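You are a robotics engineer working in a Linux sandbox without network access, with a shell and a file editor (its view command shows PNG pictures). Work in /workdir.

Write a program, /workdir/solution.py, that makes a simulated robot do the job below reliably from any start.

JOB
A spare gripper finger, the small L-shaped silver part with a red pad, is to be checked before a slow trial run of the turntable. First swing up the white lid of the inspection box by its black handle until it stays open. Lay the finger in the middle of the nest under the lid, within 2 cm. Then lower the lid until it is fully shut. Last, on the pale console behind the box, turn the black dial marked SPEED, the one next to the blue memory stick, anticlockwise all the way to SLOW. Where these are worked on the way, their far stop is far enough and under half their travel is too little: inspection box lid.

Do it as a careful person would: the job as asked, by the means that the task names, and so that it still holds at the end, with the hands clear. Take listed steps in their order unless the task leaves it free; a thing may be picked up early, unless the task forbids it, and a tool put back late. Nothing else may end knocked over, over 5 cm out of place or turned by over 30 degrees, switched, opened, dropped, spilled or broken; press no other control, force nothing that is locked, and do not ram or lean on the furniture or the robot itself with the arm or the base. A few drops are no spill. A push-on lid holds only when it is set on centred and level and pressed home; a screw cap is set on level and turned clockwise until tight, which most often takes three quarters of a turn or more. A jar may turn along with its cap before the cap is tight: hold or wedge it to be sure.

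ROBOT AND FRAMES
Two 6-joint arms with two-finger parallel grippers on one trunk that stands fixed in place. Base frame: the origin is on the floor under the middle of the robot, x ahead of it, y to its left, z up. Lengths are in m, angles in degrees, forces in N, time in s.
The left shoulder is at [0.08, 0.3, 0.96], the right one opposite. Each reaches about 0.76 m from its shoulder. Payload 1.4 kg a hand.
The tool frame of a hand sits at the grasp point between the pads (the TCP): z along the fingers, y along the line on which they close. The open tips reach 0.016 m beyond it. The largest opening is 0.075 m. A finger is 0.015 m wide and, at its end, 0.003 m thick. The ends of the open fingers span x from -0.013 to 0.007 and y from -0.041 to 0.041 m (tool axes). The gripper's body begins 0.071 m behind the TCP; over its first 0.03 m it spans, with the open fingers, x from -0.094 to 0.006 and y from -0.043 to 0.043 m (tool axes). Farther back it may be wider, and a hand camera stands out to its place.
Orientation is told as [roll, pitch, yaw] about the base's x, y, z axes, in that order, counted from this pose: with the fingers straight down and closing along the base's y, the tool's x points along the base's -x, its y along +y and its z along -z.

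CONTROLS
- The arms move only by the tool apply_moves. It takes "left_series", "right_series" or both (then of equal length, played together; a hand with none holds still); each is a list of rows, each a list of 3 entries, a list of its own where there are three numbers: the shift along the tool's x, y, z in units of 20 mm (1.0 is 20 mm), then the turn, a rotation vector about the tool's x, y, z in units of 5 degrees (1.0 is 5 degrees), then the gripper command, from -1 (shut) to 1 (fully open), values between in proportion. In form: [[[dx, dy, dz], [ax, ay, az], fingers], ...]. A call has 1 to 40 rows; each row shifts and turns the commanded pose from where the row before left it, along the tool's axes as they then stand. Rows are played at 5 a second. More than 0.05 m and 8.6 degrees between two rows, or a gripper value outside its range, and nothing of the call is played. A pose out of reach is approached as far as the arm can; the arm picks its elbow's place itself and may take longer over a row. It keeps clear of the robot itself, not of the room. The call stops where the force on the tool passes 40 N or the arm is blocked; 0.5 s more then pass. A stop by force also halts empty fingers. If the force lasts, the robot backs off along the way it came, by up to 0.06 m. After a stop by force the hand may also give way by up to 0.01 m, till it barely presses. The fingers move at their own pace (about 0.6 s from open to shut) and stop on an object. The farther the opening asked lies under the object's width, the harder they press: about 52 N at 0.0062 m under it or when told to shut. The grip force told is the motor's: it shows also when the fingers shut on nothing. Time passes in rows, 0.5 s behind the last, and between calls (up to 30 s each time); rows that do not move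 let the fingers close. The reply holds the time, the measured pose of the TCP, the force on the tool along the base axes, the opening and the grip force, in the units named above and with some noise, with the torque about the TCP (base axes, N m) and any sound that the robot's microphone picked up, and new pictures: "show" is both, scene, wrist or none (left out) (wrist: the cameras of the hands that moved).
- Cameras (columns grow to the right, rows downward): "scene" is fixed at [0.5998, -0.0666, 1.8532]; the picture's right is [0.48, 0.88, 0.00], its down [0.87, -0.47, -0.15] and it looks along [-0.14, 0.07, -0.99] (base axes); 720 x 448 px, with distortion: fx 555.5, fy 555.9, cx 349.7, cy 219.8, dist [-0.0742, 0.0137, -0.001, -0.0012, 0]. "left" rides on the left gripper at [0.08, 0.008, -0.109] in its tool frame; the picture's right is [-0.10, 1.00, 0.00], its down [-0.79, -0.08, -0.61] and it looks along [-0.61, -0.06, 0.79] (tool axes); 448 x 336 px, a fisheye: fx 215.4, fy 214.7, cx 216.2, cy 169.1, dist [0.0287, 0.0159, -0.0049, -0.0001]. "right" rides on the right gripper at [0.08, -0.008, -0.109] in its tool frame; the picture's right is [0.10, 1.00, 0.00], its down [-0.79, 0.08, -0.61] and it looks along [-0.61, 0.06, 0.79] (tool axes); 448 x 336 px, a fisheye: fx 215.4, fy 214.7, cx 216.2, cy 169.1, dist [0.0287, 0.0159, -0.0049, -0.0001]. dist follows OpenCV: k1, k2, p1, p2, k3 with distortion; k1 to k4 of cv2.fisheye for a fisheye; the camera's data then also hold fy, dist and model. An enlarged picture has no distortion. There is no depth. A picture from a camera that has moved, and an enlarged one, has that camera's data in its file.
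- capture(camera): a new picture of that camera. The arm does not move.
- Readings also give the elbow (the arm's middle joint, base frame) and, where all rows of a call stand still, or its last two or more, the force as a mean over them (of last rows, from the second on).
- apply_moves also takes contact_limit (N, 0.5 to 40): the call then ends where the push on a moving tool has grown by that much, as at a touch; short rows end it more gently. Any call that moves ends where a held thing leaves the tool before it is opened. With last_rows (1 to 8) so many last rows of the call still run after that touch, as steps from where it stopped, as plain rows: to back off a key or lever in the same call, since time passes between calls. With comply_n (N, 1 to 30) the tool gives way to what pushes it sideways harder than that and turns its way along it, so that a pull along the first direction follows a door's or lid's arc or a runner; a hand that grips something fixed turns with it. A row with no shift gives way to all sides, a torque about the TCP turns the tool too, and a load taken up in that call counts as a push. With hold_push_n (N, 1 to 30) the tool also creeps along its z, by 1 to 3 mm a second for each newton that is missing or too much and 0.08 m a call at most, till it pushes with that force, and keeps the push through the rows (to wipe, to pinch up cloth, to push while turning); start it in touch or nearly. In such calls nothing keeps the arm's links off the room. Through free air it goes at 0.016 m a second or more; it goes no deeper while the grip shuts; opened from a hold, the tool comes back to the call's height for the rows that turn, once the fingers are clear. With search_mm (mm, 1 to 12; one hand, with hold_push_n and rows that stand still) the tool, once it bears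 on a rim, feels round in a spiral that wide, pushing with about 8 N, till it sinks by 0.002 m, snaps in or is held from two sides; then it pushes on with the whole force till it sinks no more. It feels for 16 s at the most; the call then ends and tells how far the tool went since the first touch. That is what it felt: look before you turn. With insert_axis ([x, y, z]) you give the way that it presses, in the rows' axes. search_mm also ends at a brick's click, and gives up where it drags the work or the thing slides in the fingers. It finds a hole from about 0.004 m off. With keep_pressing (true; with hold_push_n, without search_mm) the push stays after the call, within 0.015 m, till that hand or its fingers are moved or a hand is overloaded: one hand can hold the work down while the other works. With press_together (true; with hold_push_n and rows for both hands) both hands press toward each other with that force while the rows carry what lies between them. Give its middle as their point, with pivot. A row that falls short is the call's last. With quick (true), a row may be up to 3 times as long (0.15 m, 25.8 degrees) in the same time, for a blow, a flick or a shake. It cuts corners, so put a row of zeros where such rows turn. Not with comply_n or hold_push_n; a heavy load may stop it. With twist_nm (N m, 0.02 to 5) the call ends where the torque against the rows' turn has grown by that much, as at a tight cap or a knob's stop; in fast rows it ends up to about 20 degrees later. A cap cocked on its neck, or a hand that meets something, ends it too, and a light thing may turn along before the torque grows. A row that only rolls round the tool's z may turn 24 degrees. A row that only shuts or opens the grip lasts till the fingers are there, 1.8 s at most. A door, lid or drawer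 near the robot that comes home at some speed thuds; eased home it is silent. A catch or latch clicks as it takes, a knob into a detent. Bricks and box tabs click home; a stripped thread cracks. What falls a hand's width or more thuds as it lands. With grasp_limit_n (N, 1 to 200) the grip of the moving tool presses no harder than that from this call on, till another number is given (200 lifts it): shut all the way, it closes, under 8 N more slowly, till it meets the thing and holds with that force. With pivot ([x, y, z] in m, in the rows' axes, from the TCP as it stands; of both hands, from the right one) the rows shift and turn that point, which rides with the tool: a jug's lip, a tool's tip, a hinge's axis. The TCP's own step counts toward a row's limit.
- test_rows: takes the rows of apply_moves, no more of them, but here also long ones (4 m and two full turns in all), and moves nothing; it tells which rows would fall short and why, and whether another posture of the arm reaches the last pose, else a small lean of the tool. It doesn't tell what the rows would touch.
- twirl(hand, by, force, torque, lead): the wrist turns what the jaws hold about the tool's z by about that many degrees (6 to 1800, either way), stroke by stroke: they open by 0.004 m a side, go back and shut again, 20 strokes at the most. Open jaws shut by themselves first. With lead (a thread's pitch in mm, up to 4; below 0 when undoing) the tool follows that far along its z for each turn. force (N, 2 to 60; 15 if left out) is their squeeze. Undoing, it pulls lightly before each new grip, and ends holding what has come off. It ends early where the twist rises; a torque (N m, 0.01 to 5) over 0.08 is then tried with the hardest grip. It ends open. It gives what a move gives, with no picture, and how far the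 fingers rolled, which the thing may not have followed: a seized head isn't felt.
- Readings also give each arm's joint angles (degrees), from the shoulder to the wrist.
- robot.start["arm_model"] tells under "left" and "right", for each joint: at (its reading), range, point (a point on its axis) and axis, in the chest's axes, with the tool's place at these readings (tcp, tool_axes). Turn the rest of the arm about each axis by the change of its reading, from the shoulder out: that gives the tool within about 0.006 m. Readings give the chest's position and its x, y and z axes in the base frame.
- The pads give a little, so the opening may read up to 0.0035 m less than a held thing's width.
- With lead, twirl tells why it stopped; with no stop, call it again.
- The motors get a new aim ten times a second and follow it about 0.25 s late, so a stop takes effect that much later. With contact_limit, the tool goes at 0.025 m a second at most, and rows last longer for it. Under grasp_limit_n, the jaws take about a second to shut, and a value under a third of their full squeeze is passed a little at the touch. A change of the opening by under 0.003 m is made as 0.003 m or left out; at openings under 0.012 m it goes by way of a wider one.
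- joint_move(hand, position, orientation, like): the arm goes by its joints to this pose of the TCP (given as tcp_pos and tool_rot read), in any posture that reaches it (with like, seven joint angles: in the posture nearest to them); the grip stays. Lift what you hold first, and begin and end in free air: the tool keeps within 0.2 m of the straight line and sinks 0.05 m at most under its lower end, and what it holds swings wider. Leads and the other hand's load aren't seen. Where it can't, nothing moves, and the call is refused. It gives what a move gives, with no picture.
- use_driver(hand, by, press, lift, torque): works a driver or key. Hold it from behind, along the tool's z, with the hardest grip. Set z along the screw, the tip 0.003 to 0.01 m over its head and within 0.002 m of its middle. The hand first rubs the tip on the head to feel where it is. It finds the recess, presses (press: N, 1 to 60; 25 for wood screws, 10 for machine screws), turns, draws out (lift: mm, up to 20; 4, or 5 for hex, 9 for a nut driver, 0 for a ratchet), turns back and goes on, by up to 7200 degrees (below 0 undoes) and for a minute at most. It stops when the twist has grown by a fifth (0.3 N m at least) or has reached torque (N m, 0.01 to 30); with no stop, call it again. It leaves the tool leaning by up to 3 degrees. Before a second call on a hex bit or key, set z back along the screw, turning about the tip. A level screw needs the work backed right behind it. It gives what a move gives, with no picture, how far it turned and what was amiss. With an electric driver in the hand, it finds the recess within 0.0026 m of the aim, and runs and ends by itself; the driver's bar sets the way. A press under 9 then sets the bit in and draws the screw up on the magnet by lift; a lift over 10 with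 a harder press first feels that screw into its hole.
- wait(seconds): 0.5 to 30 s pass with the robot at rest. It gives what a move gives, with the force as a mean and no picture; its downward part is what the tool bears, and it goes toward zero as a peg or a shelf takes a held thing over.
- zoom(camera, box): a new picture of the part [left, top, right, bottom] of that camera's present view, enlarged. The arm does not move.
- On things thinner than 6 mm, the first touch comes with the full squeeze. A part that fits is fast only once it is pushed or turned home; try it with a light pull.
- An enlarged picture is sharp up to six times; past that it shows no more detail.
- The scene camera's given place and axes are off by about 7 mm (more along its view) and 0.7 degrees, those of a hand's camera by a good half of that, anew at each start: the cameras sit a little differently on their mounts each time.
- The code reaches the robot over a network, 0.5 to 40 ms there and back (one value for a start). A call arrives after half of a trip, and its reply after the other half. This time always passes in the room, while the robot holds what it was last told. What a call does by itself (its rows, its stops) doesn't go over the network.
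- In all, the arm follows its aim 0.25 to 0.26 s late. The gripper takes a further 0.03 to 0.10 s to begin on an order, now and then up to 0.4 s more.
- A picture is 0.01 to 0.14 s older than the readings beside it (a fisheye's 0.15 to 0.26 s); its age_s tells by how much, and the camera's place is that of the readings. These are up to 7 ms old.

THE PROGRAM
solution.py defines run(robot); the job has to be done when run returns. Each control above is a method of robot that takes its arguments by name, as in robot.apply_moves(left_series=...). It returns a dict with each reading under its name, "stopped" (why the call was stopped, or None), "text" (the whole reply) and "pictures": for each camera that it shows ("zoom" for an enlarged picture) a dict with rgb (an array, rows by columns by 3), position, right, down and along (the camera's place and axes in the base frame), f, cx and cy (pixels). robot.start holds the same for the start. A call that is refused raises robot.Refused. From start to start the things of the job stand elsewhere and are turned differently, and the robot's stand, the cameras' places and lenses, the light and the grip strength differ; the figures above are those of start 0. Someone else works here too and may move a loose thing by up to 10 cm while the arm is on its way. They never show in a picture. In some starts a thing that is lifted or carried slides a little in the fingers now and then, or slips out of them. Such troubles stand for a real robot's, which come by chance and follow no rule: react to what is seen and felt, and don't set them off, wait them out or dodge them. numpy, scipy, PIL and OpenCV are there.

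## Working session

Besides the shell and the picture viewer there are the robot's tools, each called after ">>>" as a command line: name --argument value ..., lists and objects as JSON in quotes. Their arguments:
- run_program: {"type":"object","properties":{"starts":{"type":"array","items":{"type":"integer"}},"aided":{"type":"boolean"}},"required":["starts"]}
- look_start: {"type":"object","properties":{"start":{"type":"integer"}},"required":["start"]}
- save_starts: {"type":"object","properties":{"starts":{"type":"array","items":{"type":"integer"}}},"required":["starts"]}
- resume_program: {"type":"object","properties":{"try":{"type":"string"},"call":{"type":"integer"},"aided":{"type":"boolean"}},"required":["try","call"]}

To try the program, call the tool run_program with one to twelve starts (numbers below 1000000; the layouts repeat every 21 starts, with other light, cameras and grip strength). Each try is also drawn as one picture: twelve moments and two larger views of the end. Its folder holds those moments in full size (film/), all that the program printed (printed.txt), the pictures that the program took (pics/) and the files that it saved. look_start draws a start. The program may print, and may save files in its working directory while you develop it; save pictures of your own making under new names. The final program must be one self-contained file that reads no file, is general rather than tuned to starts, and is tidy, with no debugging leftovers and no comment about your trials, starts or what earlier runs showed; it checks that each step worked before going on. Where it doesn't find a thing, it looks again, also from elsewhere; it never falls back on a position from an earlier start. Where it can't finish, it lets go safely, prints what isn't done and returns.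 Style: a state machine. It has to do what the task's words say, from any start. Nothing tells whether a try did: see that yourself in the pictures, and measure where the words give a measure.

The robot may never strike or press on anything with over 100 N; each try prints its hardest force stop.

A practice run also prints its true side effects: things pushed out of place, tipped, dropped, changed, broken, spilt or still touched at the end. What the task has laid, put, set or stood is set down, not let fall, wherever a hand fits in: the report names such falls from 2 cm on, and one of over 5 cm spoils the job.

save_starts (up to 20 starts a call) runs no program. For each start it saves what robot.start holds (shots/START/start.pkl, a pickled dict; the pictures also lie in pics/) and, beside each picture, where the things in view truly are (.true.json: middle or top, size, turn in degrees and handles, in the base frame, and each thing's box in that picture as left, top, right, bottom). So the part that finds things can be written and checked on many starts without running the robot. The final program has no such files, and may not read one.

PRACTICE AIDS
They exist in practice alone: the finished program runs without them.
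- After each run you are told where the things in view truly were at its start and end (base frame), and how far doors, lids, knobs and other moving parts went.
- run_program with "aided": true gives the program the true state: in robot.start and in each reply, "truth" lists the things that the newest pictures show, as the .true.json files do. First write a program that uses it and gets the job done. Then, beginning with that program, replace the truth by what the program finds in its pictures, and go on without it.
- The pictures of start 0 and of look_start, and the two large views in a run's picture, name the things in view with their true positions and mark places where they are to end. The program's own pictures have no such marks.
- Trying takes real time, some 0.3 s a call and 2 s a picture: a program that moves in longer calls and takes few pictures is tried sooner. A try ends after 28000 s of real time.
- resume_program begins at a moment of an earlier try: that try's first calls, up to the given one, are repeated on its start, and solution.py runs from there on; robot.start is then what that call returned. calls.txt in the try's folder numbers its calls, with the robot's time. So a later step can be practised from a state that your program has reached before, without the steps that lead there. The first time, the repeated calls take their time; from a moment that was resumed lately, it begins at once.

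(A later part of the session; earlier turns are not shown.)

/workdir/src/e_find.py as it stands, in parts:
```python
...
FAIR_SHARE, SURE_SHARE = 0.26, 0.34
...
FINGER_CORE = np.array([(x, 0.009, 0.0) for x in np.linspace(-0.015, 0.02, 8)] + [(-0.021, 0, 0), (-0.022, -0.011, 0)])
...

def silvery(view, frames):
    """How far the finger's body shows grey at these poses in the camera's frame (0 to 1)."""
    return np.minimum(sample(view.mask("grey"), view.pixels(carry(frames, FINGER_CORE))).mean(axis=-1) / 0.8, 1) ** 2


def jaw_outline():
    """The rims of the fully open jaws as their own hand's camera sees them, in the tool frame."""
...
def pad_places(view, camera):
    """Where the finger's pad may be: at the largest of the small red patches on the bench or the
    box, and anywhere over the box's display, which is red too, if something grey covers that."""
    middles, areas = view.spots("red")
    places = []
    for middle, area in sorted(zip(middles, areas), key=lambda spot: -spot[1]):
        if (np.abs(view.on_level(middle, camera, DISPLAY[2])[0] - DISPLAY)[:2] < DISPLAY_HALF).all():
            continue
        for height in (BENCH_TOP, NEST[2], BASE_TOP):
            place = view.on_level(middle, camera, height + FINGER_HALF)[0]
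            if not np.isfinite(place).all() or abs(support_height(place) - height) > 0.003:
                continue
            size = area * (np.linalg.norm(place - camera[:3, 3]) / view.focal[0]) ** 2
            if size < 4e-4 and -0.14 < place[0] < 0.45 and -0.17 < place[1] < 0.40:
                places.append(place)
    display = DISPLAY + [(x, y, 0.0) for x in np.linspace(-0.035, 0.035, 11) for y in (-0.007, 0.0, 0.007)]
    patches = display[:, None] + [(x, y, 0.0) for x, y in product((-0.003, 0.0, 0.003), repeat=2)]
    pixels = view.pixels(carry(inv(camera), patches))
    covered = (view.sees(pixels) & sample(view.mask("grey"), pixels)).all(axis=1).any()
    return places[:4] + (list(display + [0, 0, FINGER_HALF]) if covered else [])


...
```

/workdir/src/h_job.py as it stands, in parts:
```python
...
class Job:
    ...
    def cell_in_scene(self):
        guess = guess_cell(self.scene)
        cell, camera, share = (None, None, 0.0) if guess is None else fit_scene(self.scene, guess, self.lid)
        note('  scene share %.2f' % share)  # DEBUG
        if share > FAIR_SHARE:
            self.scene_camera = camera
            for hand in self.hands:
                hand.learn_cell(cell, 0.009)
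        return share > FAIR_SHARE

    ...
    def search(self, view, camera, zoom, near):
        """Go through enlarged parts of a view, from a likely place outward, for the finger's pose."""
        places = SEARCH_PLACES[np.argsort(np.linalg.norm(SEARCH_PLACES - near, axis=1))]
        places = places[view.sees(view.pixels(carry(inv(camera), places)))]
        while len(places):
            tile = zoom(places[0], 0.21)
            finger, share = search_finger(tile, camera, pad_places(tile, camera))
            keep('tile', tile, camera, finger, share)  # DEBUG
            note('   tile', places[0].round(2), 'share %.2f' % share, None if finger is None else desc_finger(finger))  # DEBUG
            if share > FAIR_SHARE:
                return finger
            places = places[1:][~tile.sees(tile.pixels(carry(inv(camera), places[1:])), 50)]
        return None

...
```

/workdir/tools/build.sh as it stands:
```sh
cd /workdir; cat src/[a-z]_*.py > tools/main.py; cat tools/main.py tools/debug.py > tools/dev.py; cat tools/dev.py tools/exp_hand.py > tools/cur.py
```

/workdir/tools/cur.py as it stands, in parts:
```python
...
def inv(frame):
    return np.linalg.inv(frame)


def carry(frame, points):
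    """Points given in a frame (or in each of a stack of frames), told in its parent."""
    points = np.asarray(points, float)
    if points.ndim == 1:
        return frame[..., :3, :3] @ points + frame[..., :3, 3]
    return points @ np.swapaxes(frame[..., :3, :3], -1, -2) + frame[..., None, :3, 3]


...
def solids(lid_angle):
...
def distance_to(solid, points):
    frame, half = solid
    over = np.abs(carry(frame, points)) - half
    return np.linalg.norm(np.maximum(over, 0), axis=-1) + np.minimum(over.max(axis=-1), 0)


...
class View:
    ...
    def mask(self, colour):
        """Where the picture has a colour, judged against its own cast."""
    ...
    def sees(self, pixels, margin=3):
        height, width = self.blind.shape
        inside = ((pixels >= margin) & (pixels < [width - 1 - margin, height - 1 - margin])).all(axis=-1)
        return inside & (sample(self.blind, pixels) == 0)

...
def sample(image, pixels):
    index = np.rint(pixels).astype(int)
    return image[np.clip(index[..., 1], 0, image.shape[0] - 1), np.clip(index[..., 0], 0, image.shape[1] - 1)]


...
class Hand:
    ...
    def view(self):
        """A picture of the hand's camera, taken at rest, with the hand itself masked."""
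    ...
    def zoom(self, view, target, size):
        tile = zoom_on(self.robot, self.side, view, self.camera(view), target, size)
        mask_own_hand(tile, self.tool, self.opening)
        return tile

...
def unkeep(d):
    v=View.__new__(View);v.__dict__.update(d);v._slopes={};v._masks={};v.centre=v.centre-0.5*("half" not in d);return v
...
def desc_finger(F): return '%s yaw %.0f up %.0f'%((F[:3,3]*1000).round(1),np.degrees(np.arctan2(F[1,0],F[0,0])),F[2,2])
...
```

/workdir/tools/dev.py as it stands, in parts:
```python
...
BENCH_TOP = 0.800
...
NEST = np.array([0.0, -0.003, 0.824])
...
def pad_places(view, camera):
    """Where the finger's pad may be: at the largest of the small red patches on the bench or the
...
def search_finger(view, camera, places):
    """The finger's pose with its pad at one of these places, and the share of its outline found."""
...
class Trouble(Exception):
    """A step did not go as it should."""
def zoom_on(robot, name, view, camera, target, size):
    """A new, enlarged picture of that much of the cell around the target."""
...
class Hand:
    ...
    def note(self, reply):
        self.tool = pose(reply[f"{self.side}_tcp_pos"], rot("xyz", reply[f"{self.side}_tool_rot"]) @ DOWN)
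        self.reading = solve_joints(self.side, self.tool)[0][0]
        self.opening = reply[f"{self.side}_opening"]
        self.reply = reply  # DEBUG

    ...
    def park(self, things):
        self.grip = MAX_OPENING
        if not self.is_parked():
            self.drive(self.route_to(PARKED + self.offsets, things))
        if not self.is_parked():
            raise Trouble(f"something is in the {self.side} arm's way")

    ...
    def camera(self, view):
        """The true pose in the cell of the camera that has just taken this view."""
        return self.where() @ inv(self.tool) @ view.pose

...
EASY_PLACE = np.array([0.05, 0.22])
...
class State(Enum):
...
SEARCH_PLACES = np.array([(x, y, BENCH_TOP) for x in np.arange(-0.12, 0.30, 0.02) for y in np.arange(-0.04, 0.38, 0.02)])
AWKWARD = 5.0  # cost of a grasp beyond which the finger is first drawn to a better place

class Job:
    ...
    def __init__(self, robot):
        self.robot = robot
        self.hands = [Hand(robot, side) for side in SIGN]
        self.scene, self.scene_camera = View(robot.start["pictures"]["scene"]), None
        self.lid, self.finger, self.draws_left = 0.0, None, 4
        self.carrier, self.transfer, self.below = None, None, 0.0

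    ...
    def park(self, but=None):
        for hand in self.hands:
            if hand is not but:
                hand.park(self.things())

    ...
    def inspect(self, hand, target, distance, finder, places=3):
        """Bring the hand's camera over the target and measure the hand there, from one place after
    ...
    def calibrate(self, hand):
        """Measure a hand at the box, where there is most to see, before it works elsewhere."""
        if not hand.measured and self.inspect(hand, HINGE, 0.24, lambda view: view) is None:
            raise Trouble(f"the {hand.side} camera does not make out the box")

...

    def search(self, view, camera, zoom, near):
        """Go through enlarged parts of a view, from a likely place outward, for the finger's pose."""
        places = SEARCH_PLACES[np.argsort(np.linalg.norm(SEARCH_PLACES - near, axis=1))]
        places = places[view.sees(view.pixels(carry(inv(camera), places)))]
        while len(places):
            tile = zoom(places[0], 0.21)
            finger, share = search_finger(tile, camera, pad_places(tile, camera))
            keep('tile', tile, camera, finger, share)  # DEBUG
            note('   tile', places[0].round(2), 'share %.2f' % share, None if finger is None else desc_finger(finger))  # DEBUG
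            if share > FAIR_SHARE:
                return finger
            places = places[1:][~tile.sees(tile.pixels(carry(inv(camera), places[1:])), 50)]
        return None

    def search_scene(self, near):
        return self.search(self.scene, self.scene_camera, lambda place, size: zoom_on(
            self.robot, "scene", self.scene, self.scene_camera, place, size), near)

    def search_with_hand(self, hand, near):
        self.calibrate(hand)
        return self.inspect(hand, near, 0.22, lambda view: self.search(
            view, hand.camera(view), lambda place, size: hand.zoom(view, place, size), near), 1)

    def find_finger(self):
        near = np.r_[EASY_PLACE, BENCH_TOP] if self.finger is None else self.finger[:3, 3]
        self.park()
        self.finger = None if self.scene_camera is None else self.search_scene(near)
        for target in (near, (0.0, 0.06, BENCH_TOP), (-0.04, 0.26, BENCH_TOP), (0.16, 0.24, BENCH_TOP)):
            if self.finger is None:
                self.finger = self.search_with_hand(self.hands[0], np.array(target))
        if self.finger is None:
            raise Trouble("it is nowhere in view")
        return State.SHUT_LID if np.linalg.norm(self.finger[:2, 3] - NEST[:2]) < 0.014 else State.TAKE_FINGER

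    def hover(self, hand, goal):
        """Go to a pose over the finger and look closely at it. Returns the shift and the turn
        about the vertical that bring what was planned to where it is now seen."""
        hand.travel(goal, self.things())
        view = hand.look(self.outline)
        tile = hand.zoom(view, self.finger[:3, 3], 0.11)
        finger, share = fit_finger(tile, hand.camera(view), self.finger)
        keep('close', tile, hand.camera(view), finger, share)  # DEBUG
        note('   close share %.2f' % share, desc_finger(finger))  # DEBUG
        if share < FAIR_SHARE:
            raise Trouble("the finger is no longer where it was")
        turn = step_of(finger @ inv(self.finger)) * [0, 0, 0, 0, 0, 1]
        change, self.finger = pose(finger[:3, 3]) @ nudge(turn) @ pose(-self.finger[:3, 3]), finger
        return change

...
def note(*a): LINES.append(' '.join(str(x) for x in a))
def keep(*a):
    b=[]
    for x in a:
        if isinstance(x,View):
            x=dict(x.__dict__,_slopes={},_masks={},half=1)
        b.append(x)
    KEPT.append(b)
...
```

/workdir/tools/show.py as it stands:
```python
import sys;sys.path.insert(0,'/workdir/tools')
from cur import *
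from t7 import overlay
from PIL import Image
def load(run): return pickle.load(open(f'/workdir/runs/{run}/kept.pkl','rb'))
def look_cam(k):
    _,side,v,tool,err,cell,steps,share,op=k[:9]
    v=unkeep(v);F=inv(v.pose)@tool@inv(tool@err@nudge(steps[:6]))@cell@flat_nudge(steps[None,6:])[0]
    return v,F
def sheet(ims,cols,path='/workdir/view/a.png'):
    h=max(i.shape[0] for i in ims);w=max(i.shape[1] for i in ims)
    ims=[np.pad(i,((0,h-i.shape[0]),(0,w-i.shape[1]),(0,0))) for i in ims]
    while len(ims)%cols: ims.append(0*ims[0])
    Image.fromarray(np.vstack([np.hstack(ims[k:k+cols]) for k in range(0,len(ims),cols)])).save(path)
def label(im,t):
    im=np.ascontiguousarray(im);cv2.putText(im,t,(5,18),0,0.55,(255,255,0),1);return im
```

```bash
cd /workdir/runs; sed -n '/FIND_FINGER/,/SHUT_LID/p' 027_start416/log.txt | cut -c1-200; grep -c THUD 027*/log.txt
```

```text
FIND_FINGER 80.2 7.5
      travel [ 0.7 -0.1  0.7] [ 0.1  0.5 -1.1  0.7  0.2  0. ] [ 1.  1. -1.  1.  1. -1.]
   look left moved [ 2.4 -1.6  0.5] dq [ 0.3  0.   0.   1.1 -0.1  2.1] share [0.34] mount 0.81
   tile [0.04 0.22 0.8 ] share 0.34 [187.6 -97.7 801.7] yaw 114 up -1
TAKE_FINGER 95.2 7.5
  plan left inf None
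DRAW_FINGER 95.2 7.5
  plan left inf None
TROUBLE it is out of reach
FIND_FINGER 122.4 7.5
      travel [-1.1 -1.4 -4.6] [ 0.2  0.4  0.2  0.   0.1 -0.1] [-1.  1. -1.  1.  1.  1.]
   look left moved [-0.9  0.8 -3.1] dq [0.3 0.2 0.1 1.3 0.2 2.2] share [0.49] mount 0.81
   tile [ 0.18 -0.04  0.8 ] share 0.00 None
   tile [0.08 0.04 0.8 ] share 0.40 [121.6 145.  808.3] yaw 1 up 1
TAKE_FINGER 139.5 7.5
  plan left 1.7700518952013093 (0.03, 0.052, 'hd 1 pitch 20', 'hd -80 pitch 20')
      travel [ 0.4  0.8 -0. ] [-0.1  0.  -0.1 -0.1  0.1  0.3] [-1. -1.  1. -1.  1. -1.]
   look left moved [-0.  -0.   0.4] dq [ 0.2  0.2  0.1  1.3 -0.1  2.1] share [0.42] mount 0.81
   close share 0.44 [122.3 145.7 807.6] yaw 0 up 1
      approach [ 2.1 -0.2  1. ] [0.5, 0.4, 1.3]
      settle [ 1.3 -0.1 -0.2] [3.4, 6.2, -1.0]
   at finger t 156.0 at [ 97.7 145.4 820.1] hd 1 pitch 20 aim-tool [1. 0. 5.] F [3.4, 6.2, -1.0] T [-0.03, 0.01, -0.04] open 0.051 gf 0.1 []
   gripped t 157.7 at [ 96.5 145.3 820.2] hd 1 pitch 21 aim-tool [2. 1. 5.] F [1.1, 2.7, 0.6] T [0.01, 0.0, -0.02] open 0.0296 gf 27.2 []
LAY_FINGER 157.7 7.5
   lifted t 159.4 at [ 94.  145.1 858.7] hd 1 pitch 20 aim-tool [2. 1. 8.] F [-0.3, 0.0, -2.8] T [0.04, -0.03, -0.05] open 0.0296 gf 27.4 []
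   carried t 163.8 at [ -3.2  25.  865.1] hd -80 pitch 20 aim-tool [ 0. -2.  4.] F [3.5, 4.1, -0.6] T [0.03, 0.03, 0.02] open 0.0296 gf 26.6 []
   look left moved [ 2.6  1.9 -0.1] dq [ 0.   0.4 -0.1  1.1  0.   1.9] share [0.46] mount 0.81
      settle [0.  0.2 0.3] [3.5, 3.9, -0.1]
   down t 168.3 at [ -5.2  21.1 841.7] hd -80 pitch 21 aim-tool [-1. -2. -6.] F [0.0, -0.1, 1.7] T [0.02, 0.08, 0.01] open 0.0296 gf 27.2 []
FIND_FINGER 171.4 7.5
      travel [0.9 1.1 0.2] [-0.5  0.  -0.  -0.2 -0.7 -0.3] [-1.  1.  1. -1.  1. -1.]
   look left moved [-1.2  0.   0.4] dq [ 0.   0.3 -0.1  1.4 -0.1  1.9] share [0.42] mount 0.81
   tile [0.  0.  0.8] share 0.45 [294.  -85.9 796. ] yaw 18 up 1
TAKE_FINGER 186.2 7.5
  plan left inf None
DRAW_FINGER 186.2 7.5
  plan left inf None
TROUBLE it is out of reach
FIND_FINGER 211.4 7.5
      travel [-2.1 -0.6  4.9] [ 0.  -1.3  1.6 -0.7 -0.2  0.1] [ 1.  1. -1. -1.  1. -1.]
   look left moved [-0.7 -0.8  0.7] dq [ 0.1  0.2 -0.1  1.5 -0.2  2.1] share [0.29, 0.31] mount 0.81
   tile [ 0.28 -0.04  0.8 ] share 0.00 None
   tile [0.18 0.   0.8 ] share 0.00 None
      travel [ 0.4 -0.2 -0.8] [ 0.1  0.1  0.  -0.1  0.1  0.1] [-1. -1.  1.  1.  1.  1.]
   look left moved [ 1.2 -0.4 -0.6] dq [ 0.1  0.2 -0.1  1.2 -0.3  2. ] share [0.39] mount 0.81
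   tile [0.   0.06 0.8 ] share 0.00 None
   tile [0.06 0.18 0.8 ] share 0.00 None
   tile [-0.12  0.    0.8 ] share 0.00 None
   tile [0.12 0.18 0.8 ] share 0.00 None
   tile [0.16 0.   0.8 ] share 0.28 [-12.6   4.2 854.4] yaw 148 up -0
TAKE_FINGER 235.0 7.5
  plan left 0.6576146815543852 (0.03, 0.052, 'hd 11 pitch -0', 'hd 20 pitch -0')
      travel [ 0.8 -0.3 -1.5] [ 0.   0.4 -0.3  0.1  0.1  0.3] [1. 1. 1. 1. 1. 1.]
   look left moved [ 0.5 -0.3  0.7] dq [ 0.1  0.2 -0.2  1.2 -0.2  2.1] share [0.45] mount 0.81
   close share 0.12 [-13.3   9.  854.8] yaw 145 up -0
TROUBLE the finger is no longer where it was
FIND_FINGER 256.8 7.5
      travel [-0.6 -1.9 -0.9] [ 0.2 -0.1  0.3 -0.2 -0.3  0.2] [-1.  1.  1.  1.  1. -1.]
   look left moved [-1.4  1.  -0.6] dq [ 0.1  0.2 -0.1  1.5 -0.1  2.1] share [0.44] mount 0.81
   tile [-0.02  0.    0.8 ] share 0.40 [ -1.9  -3.7 831.6] yaw -79 up 1
SHUT_LID 271.5 7.5
027_start399/log.txt:0
027_start404/log.txt:0
027_start416/log.txt:0
```

```bash
cd /workdir/tools; cat f2.py; cat f4.py; python - <<'E'
import pickle
K=pickle.load(open('/workdir/runs/027_start416/kept.pkl','rb'))
print([(i,k[0],round(float(k[-1]),2)) for i,k in enumerate(K) if k[0] in('tile','close')])
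E
```

```text
from show import *
ims=[]
for arg in sys.argv[1:]:
    run,sel=arg.split(':');sel=[int(a) for a in sel.split(',')]
    L=[k for k in load(run) if k[0] in('tile','close')]
    for n in sel:
        k=L[n];v=unkeep(k[1])
        if k[3] is None: im=v.rgb.copy()
        else:
            F=inv(k[2])@k[3];im=overlay(v,finger_outline(inv(F)[:3,3]),F,1)
        im=np.ascontiguousarray(im)
        for m,a in zip(*v.spots('red')): cv2.circle(im,tuple(int(x) for x in m),int(4+a**.5),(0,255,255),1)
        ims.append(label(im,'%s %d %s %.2f'%(run,n,k[0],k[4])))
sheet(ims,2)
from show import *
import glob,os,time
np.set_printoptions(suppress=True,linewidth=200,precision=2)
runs=sorted(os.path.basename(os.path.dirname(p)) for p in glob.glob('/workdir/runs/%s*/kept.pkl'%sys.argv[1]))
for run in runs:
  for k in load(run):
    if k[0]=='tile':
        v=unkeep(k[1]);t=time.time();P=pad_places(v,k[2]);f,sh=search_finger(v,k[2],P)
        print(run,len(P),'%.2f -> %.2f'%(k[4],sh),None if f is None else desc_finger(f),'%.1fs'%(time.time()-t),flush=True)
[(7, 'tile', 0.34), (9, 'tile', 0.0), (10, 'tile', 0.4), (12, 'close', 0.44), (15, 'tile', 0.45), (17, 'tile', 0.0), (18, 'tile', 0.0), (20, 'tile', 0.0), (21, 'tile', 0.0), (22, 'tile', 0.0), (23, 'tile', 0.0), (24, 'tile', 0.28), (26, 'close', 0.12), (28, 'tile', 0.4)]
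```

```bash
cd /workdir/tools; export OMP_NUM_THREADS=1 OPENBLAS_NUM_THREADS=1; timeout 100 python f2.py 027_start416:0,4,11,7
```

```text
(no output)
```

View /workdir/view/a.png

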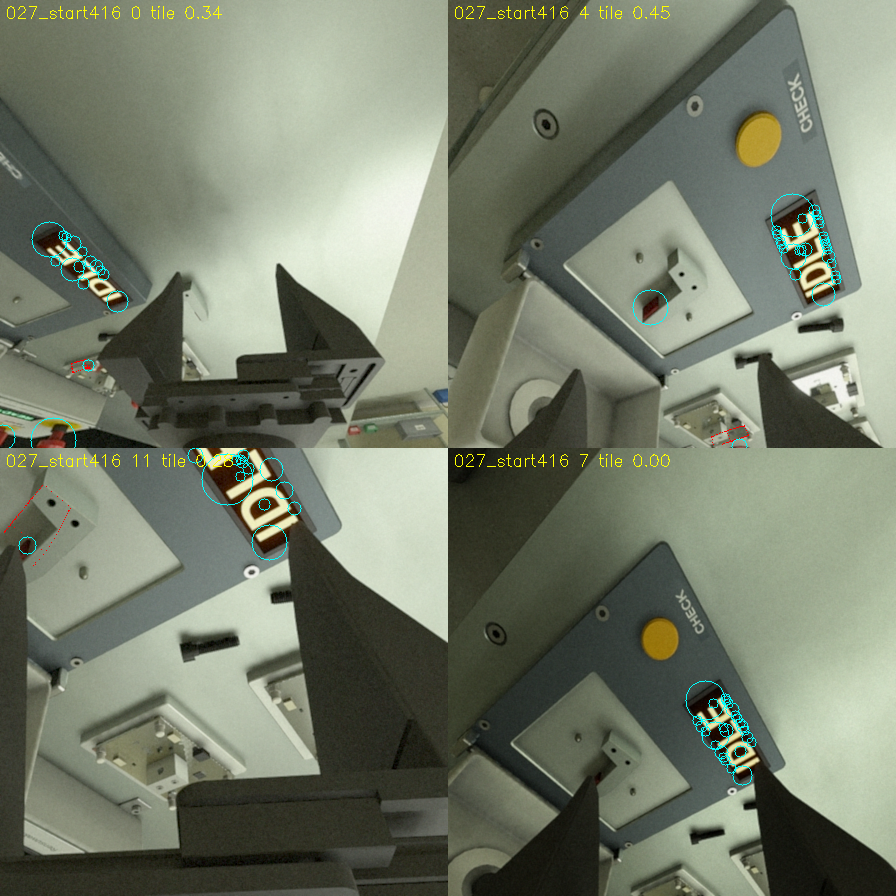

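```bash
cd /workdir; python - <<'E'
p='src/e_find.py';s=open(p).read()
s=s.replace('''def silvery(view, frames):
    """How far the finger's body shows grey at these poses in the camera's frame (0 to 1)."""
    return np.minimum(sample(view.mask("grey"), view.pixels(carry(frames, FINGER_CORE))).mean(axis=-1) / 0.8, 1) ** 2
''','''def silvery(view, frames):
    """How far the finger's body is in view and grey at these poses in the camera's frame (0 to 1)."""
    pixels = view.pixels(carry(frames, FINGER_CORE))
    grey = np.minimum(sample(view.mask("grey"), pixels).mean(axis=-1) / 0.8, 1)
    return grey**2 * np.minimum(view.sees(pixels).mean(axis=-1) / 0.6, 1)
''')
s=s.replace('''            if size < 4e-4 and -0.14 < place[0] < 0.45 and -0.17 < place[1] < 0.40:
''','''            on_bench = -0.14 < place[0] < 0.45 and -0.17 < place[1] < 0.40
            if size < 4e-4 and on_bench and distance_to(solids(0.0)["plates"], place) > 0:
''')
open(p,'w').write(s)
p='src/h_job.py';s=open(p).read()
s=s.replace('''        while len(places):
            tile = zoom(places[0], 0.21)''','''        best, best_share = None, FAIR_SHARE
        while len(places) and best_share < SURE_SHARE:
            tile = zoom(places[0], 0.21)''')
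s=s.replace('''            if share > FAIR_SHARE:
                return finger
            places = places[1:][~tile.sees(tile.pixels(carry(inv(camera), places[1:])), 50)]
        return None
''','''            if share > best_share:
                best, best_share = finger, share
            places = places[1:][~tile.sees(tile.pixels(carry(inv(camera), places[1:])), 50)]
        return best
''')
open(p,'w').write(s)
E
sh tools/build.sh; cd tools; export OMP_NUM_THREADS=1 OPENBLAS_NUM_THREADS=1; head -12 show.py; timeout 300 python f4.py 027; cat > f5.py <<'E'
from show import *
import glob,os
runs=sorted(os.path.basename(os.path.dirname(p)) for p in glob.glob('/workdir/runs/02*/kept.pkl'))
out=[]
for run in runs:
  for k in load(run):
    if k[0] in('close','tile') and k[3] is not None:
        v=unkeep(k[1]);F=inv(k[2])@k[3]
        s=v.sees(v.pixels(carry(F,FINGER_CORE))).mean()
        if s<1: print(run,k[0],round(k[4],2),s,desc_finger(k[3]))
E
timeout 200 python f5.py
```

```text
import sys;sys.path.insert(0,'/workdir/tools')
from cur import *
from t7 import overlay
from PIL import Image
def load(run): return pickle.load(open(f'/workdir/runs/{run}/kept.pkl','rb'))
def look_cam(k):
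    _,side,v,tool,err,cell,steps,share,op=k[:9]
    v=unkeep(v);F=inv(v.pose)@tool@inv(tool@err@nudge(steps[:6]))@cell@flat_nudge(steps[None,6:])[0]
    return v,F
def sheet(ims,cols,path='/workdir/view/a.png'):
    h=max(i.shape[0] for i in ims);w=max(i.shape[1] for i in ims)
    ims=[np.pad(i,((0,h-i.shape[0]),(0,w-i.shape[1]),(0,0))) for i in ims]
027_start399 0 0.00 -> 0.00 None 0.2s
027_start399 0 0.00 -> 0.00 None 0.0s
027_start399 0 0.00 -> 0.00 None 0.1s
027_start399 0 0.00 -> 0.00 None 0.1s
027_start399 1 0.44 -> 0.44 [107.9 251.3 808.3] yaw 1 up 1 1.7s
027_start399 3 0.47 -> 0.47 [  3.2   0.9 832.4] yaw -71 up 1 2.6s
027_start404 0 0.00 -> 0.00 None 0.1s
027_start404 0 0.00 -> 0.00 None 0.0s
027_start404 0 0.00 -> 0.00 None 0.1s
027_start404 1 0.44 -> 0.28 [ 80.6 187.6 818.4] yaw -173 up 0 4.4s
027_start404 4 0.48 -> 0.48 [ -0.5  -2.5 832.5] yaw -70 up 1 2.9s
027_start416 0 0.34 -> 0.00 None 0.1s
027_start416 0 0.00 -> 0.00 None 0.1s
027_start416 2 0.40 -> 0.40 [121.6 145.  808.3] yaw 1 up 1 2.3s
027_start416 1 0.45 -> 0.34 [ -2.   -3.8 832.2] yaw -79 up 1 3.9s
027_start416 0 0.00 -> 0.00 None 0.0s
027_start416 0 0.00 -> 0.00 None 0.1s
027_start416 0 0.00 -> 0.00 None 0.1s
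027_start416 0 0.00 -> 0.00 None 0.0s
027_start416 0 0.00 -> 0.00 None 0.0s
027_start416 0 0.00 -> 0.00 None 0.1s
027_start416 1 0.28 -> 0.48 [ -3.   -3.5 833.4] yaw -80 up 1 1.5s
027_start416 1 0.40 -> 0.40 [ -1.9  -3.7 831.6] yaw -79 up 1 1.7s
020_start303 tile 0.46 0.6 [186.8 275.7 808.2] yaw -9 up 1
026_start413 tile 0.49 0.9 [233.7 168.5 808.2] yaw -11 up 1
027_start404 tile 0.44 0.2 [127.3 197.6 808. ] yaw 1 up 1
027_start416 tile 0.34 0.2 [187.6 -97.7 801.7] yaw 114 up -1
027_start416 tile 0.28 0.9 [-12.6   4.2 854.4] yaw 148 up -0
```

```bash
cd /workdir; python - <<'E'
p='src/h_job.py';s=open(p).read()
a=s.index("    def search(self, view");b=s.index("    def hover(self")
s=s[:a]+'''    def search(self, view, camera, zoom, near):
        """Go through enlarged parts of a view, from a likely place outward, until the finger is
        seen beyond doubt. Returns its pose or None; the best sighting so far is kept."""
        places = SEARCH_PLACES[np.argsort(np.linalg.norm(SEARCH_PLACES - near, axis=1))]
        places = places[view.sees(view.pixels(carry(inv(camera), places)))]
        while len(places):
            tile = zoom(places[0], 0.21)
            finger, share = search_finger(tile, camera, pad_places(tile, camera))
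            keep('tile', tile, camera, finger, share)  # DEBUG
            note('   tile', places[0].round(2), 'share %.2f' % share, None if finger is None else desc_finger(finger))  # DEBUG
            if share > self.finger_share:
                self.finger, self.finger_share = finger, share
            if share > SURE_SHARE:
                return finger
            places = places[1:][~tile.sees(tile.pixels(carry(inv(camera), places[1:])), 50)]
        return None

    def search_scene(self, near):
        self.search(self.scene, self.scene_camera, lambda place, size: zoom_on(
            self.robot, "scene", self.scene, self.scene_camera, place, size), near)

    def search_with_hand(self, hand, near):
        self.calibrate(hand)
        self.inspect(hand, near, 0.22, lambda view: self.search(
            view, hand.camera(view), lambda place, size: hand.zoom(view, place, size), near), 1)

    def find_finger(self):
        near = np.r_[EASY_PLACE, BENCH_TOP] if self.finger is None else self.finger[:3, 3]
        self.park()
        self.finger, self.finger_share = None, FAIR_SHARE
        if self.scene_camera is not None:
            self.search_scene(near)
        for target in (near if self.finger is None else self.finger[:3, 3], *SEARCH_TARGETS):
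            if self.finger_share <= SURE_SHARE:
                self.search_with_hand(self.hands[0], target)
        if self.finger is None:
            raise Trouble("it is nowhere in view")
        return State.SHUT_LID if np.linalg.norm(self.finger[:2, 3] - NEST[:2]) < 0.014 else State.TAKE_FINGER

'''+s[b:]
s=s.replace('''AWKWARD = 5.0''','''SEARCH_TARGETS = np.array([(0.0, 0.06, BENCH_TOP), (-0.04, 0.26, BENCH_TOP), (0.16, 0.24, BENCH_TOP)])
AWKWARD = 5.0''')
s=s.replace("self.lid, self.finger, self.draws_left = 0.0, None, 4","self.lid, self.finger, self.finger_share, self.draws_left = 0.0, None, 0.0, 4")
open(p,'w').write(s)
E
sh tools/build.sh; cp tools/dev.py solution.py;  python -c "import ast;ast.parse(open('solution.py').read())"; cd tools; export OMP_NUM_THREADS=1 OPENBLAS_NUM_THREADS=1; timeout 100 python f2.py 027_start404:0,3
```

```text
(no output)
```

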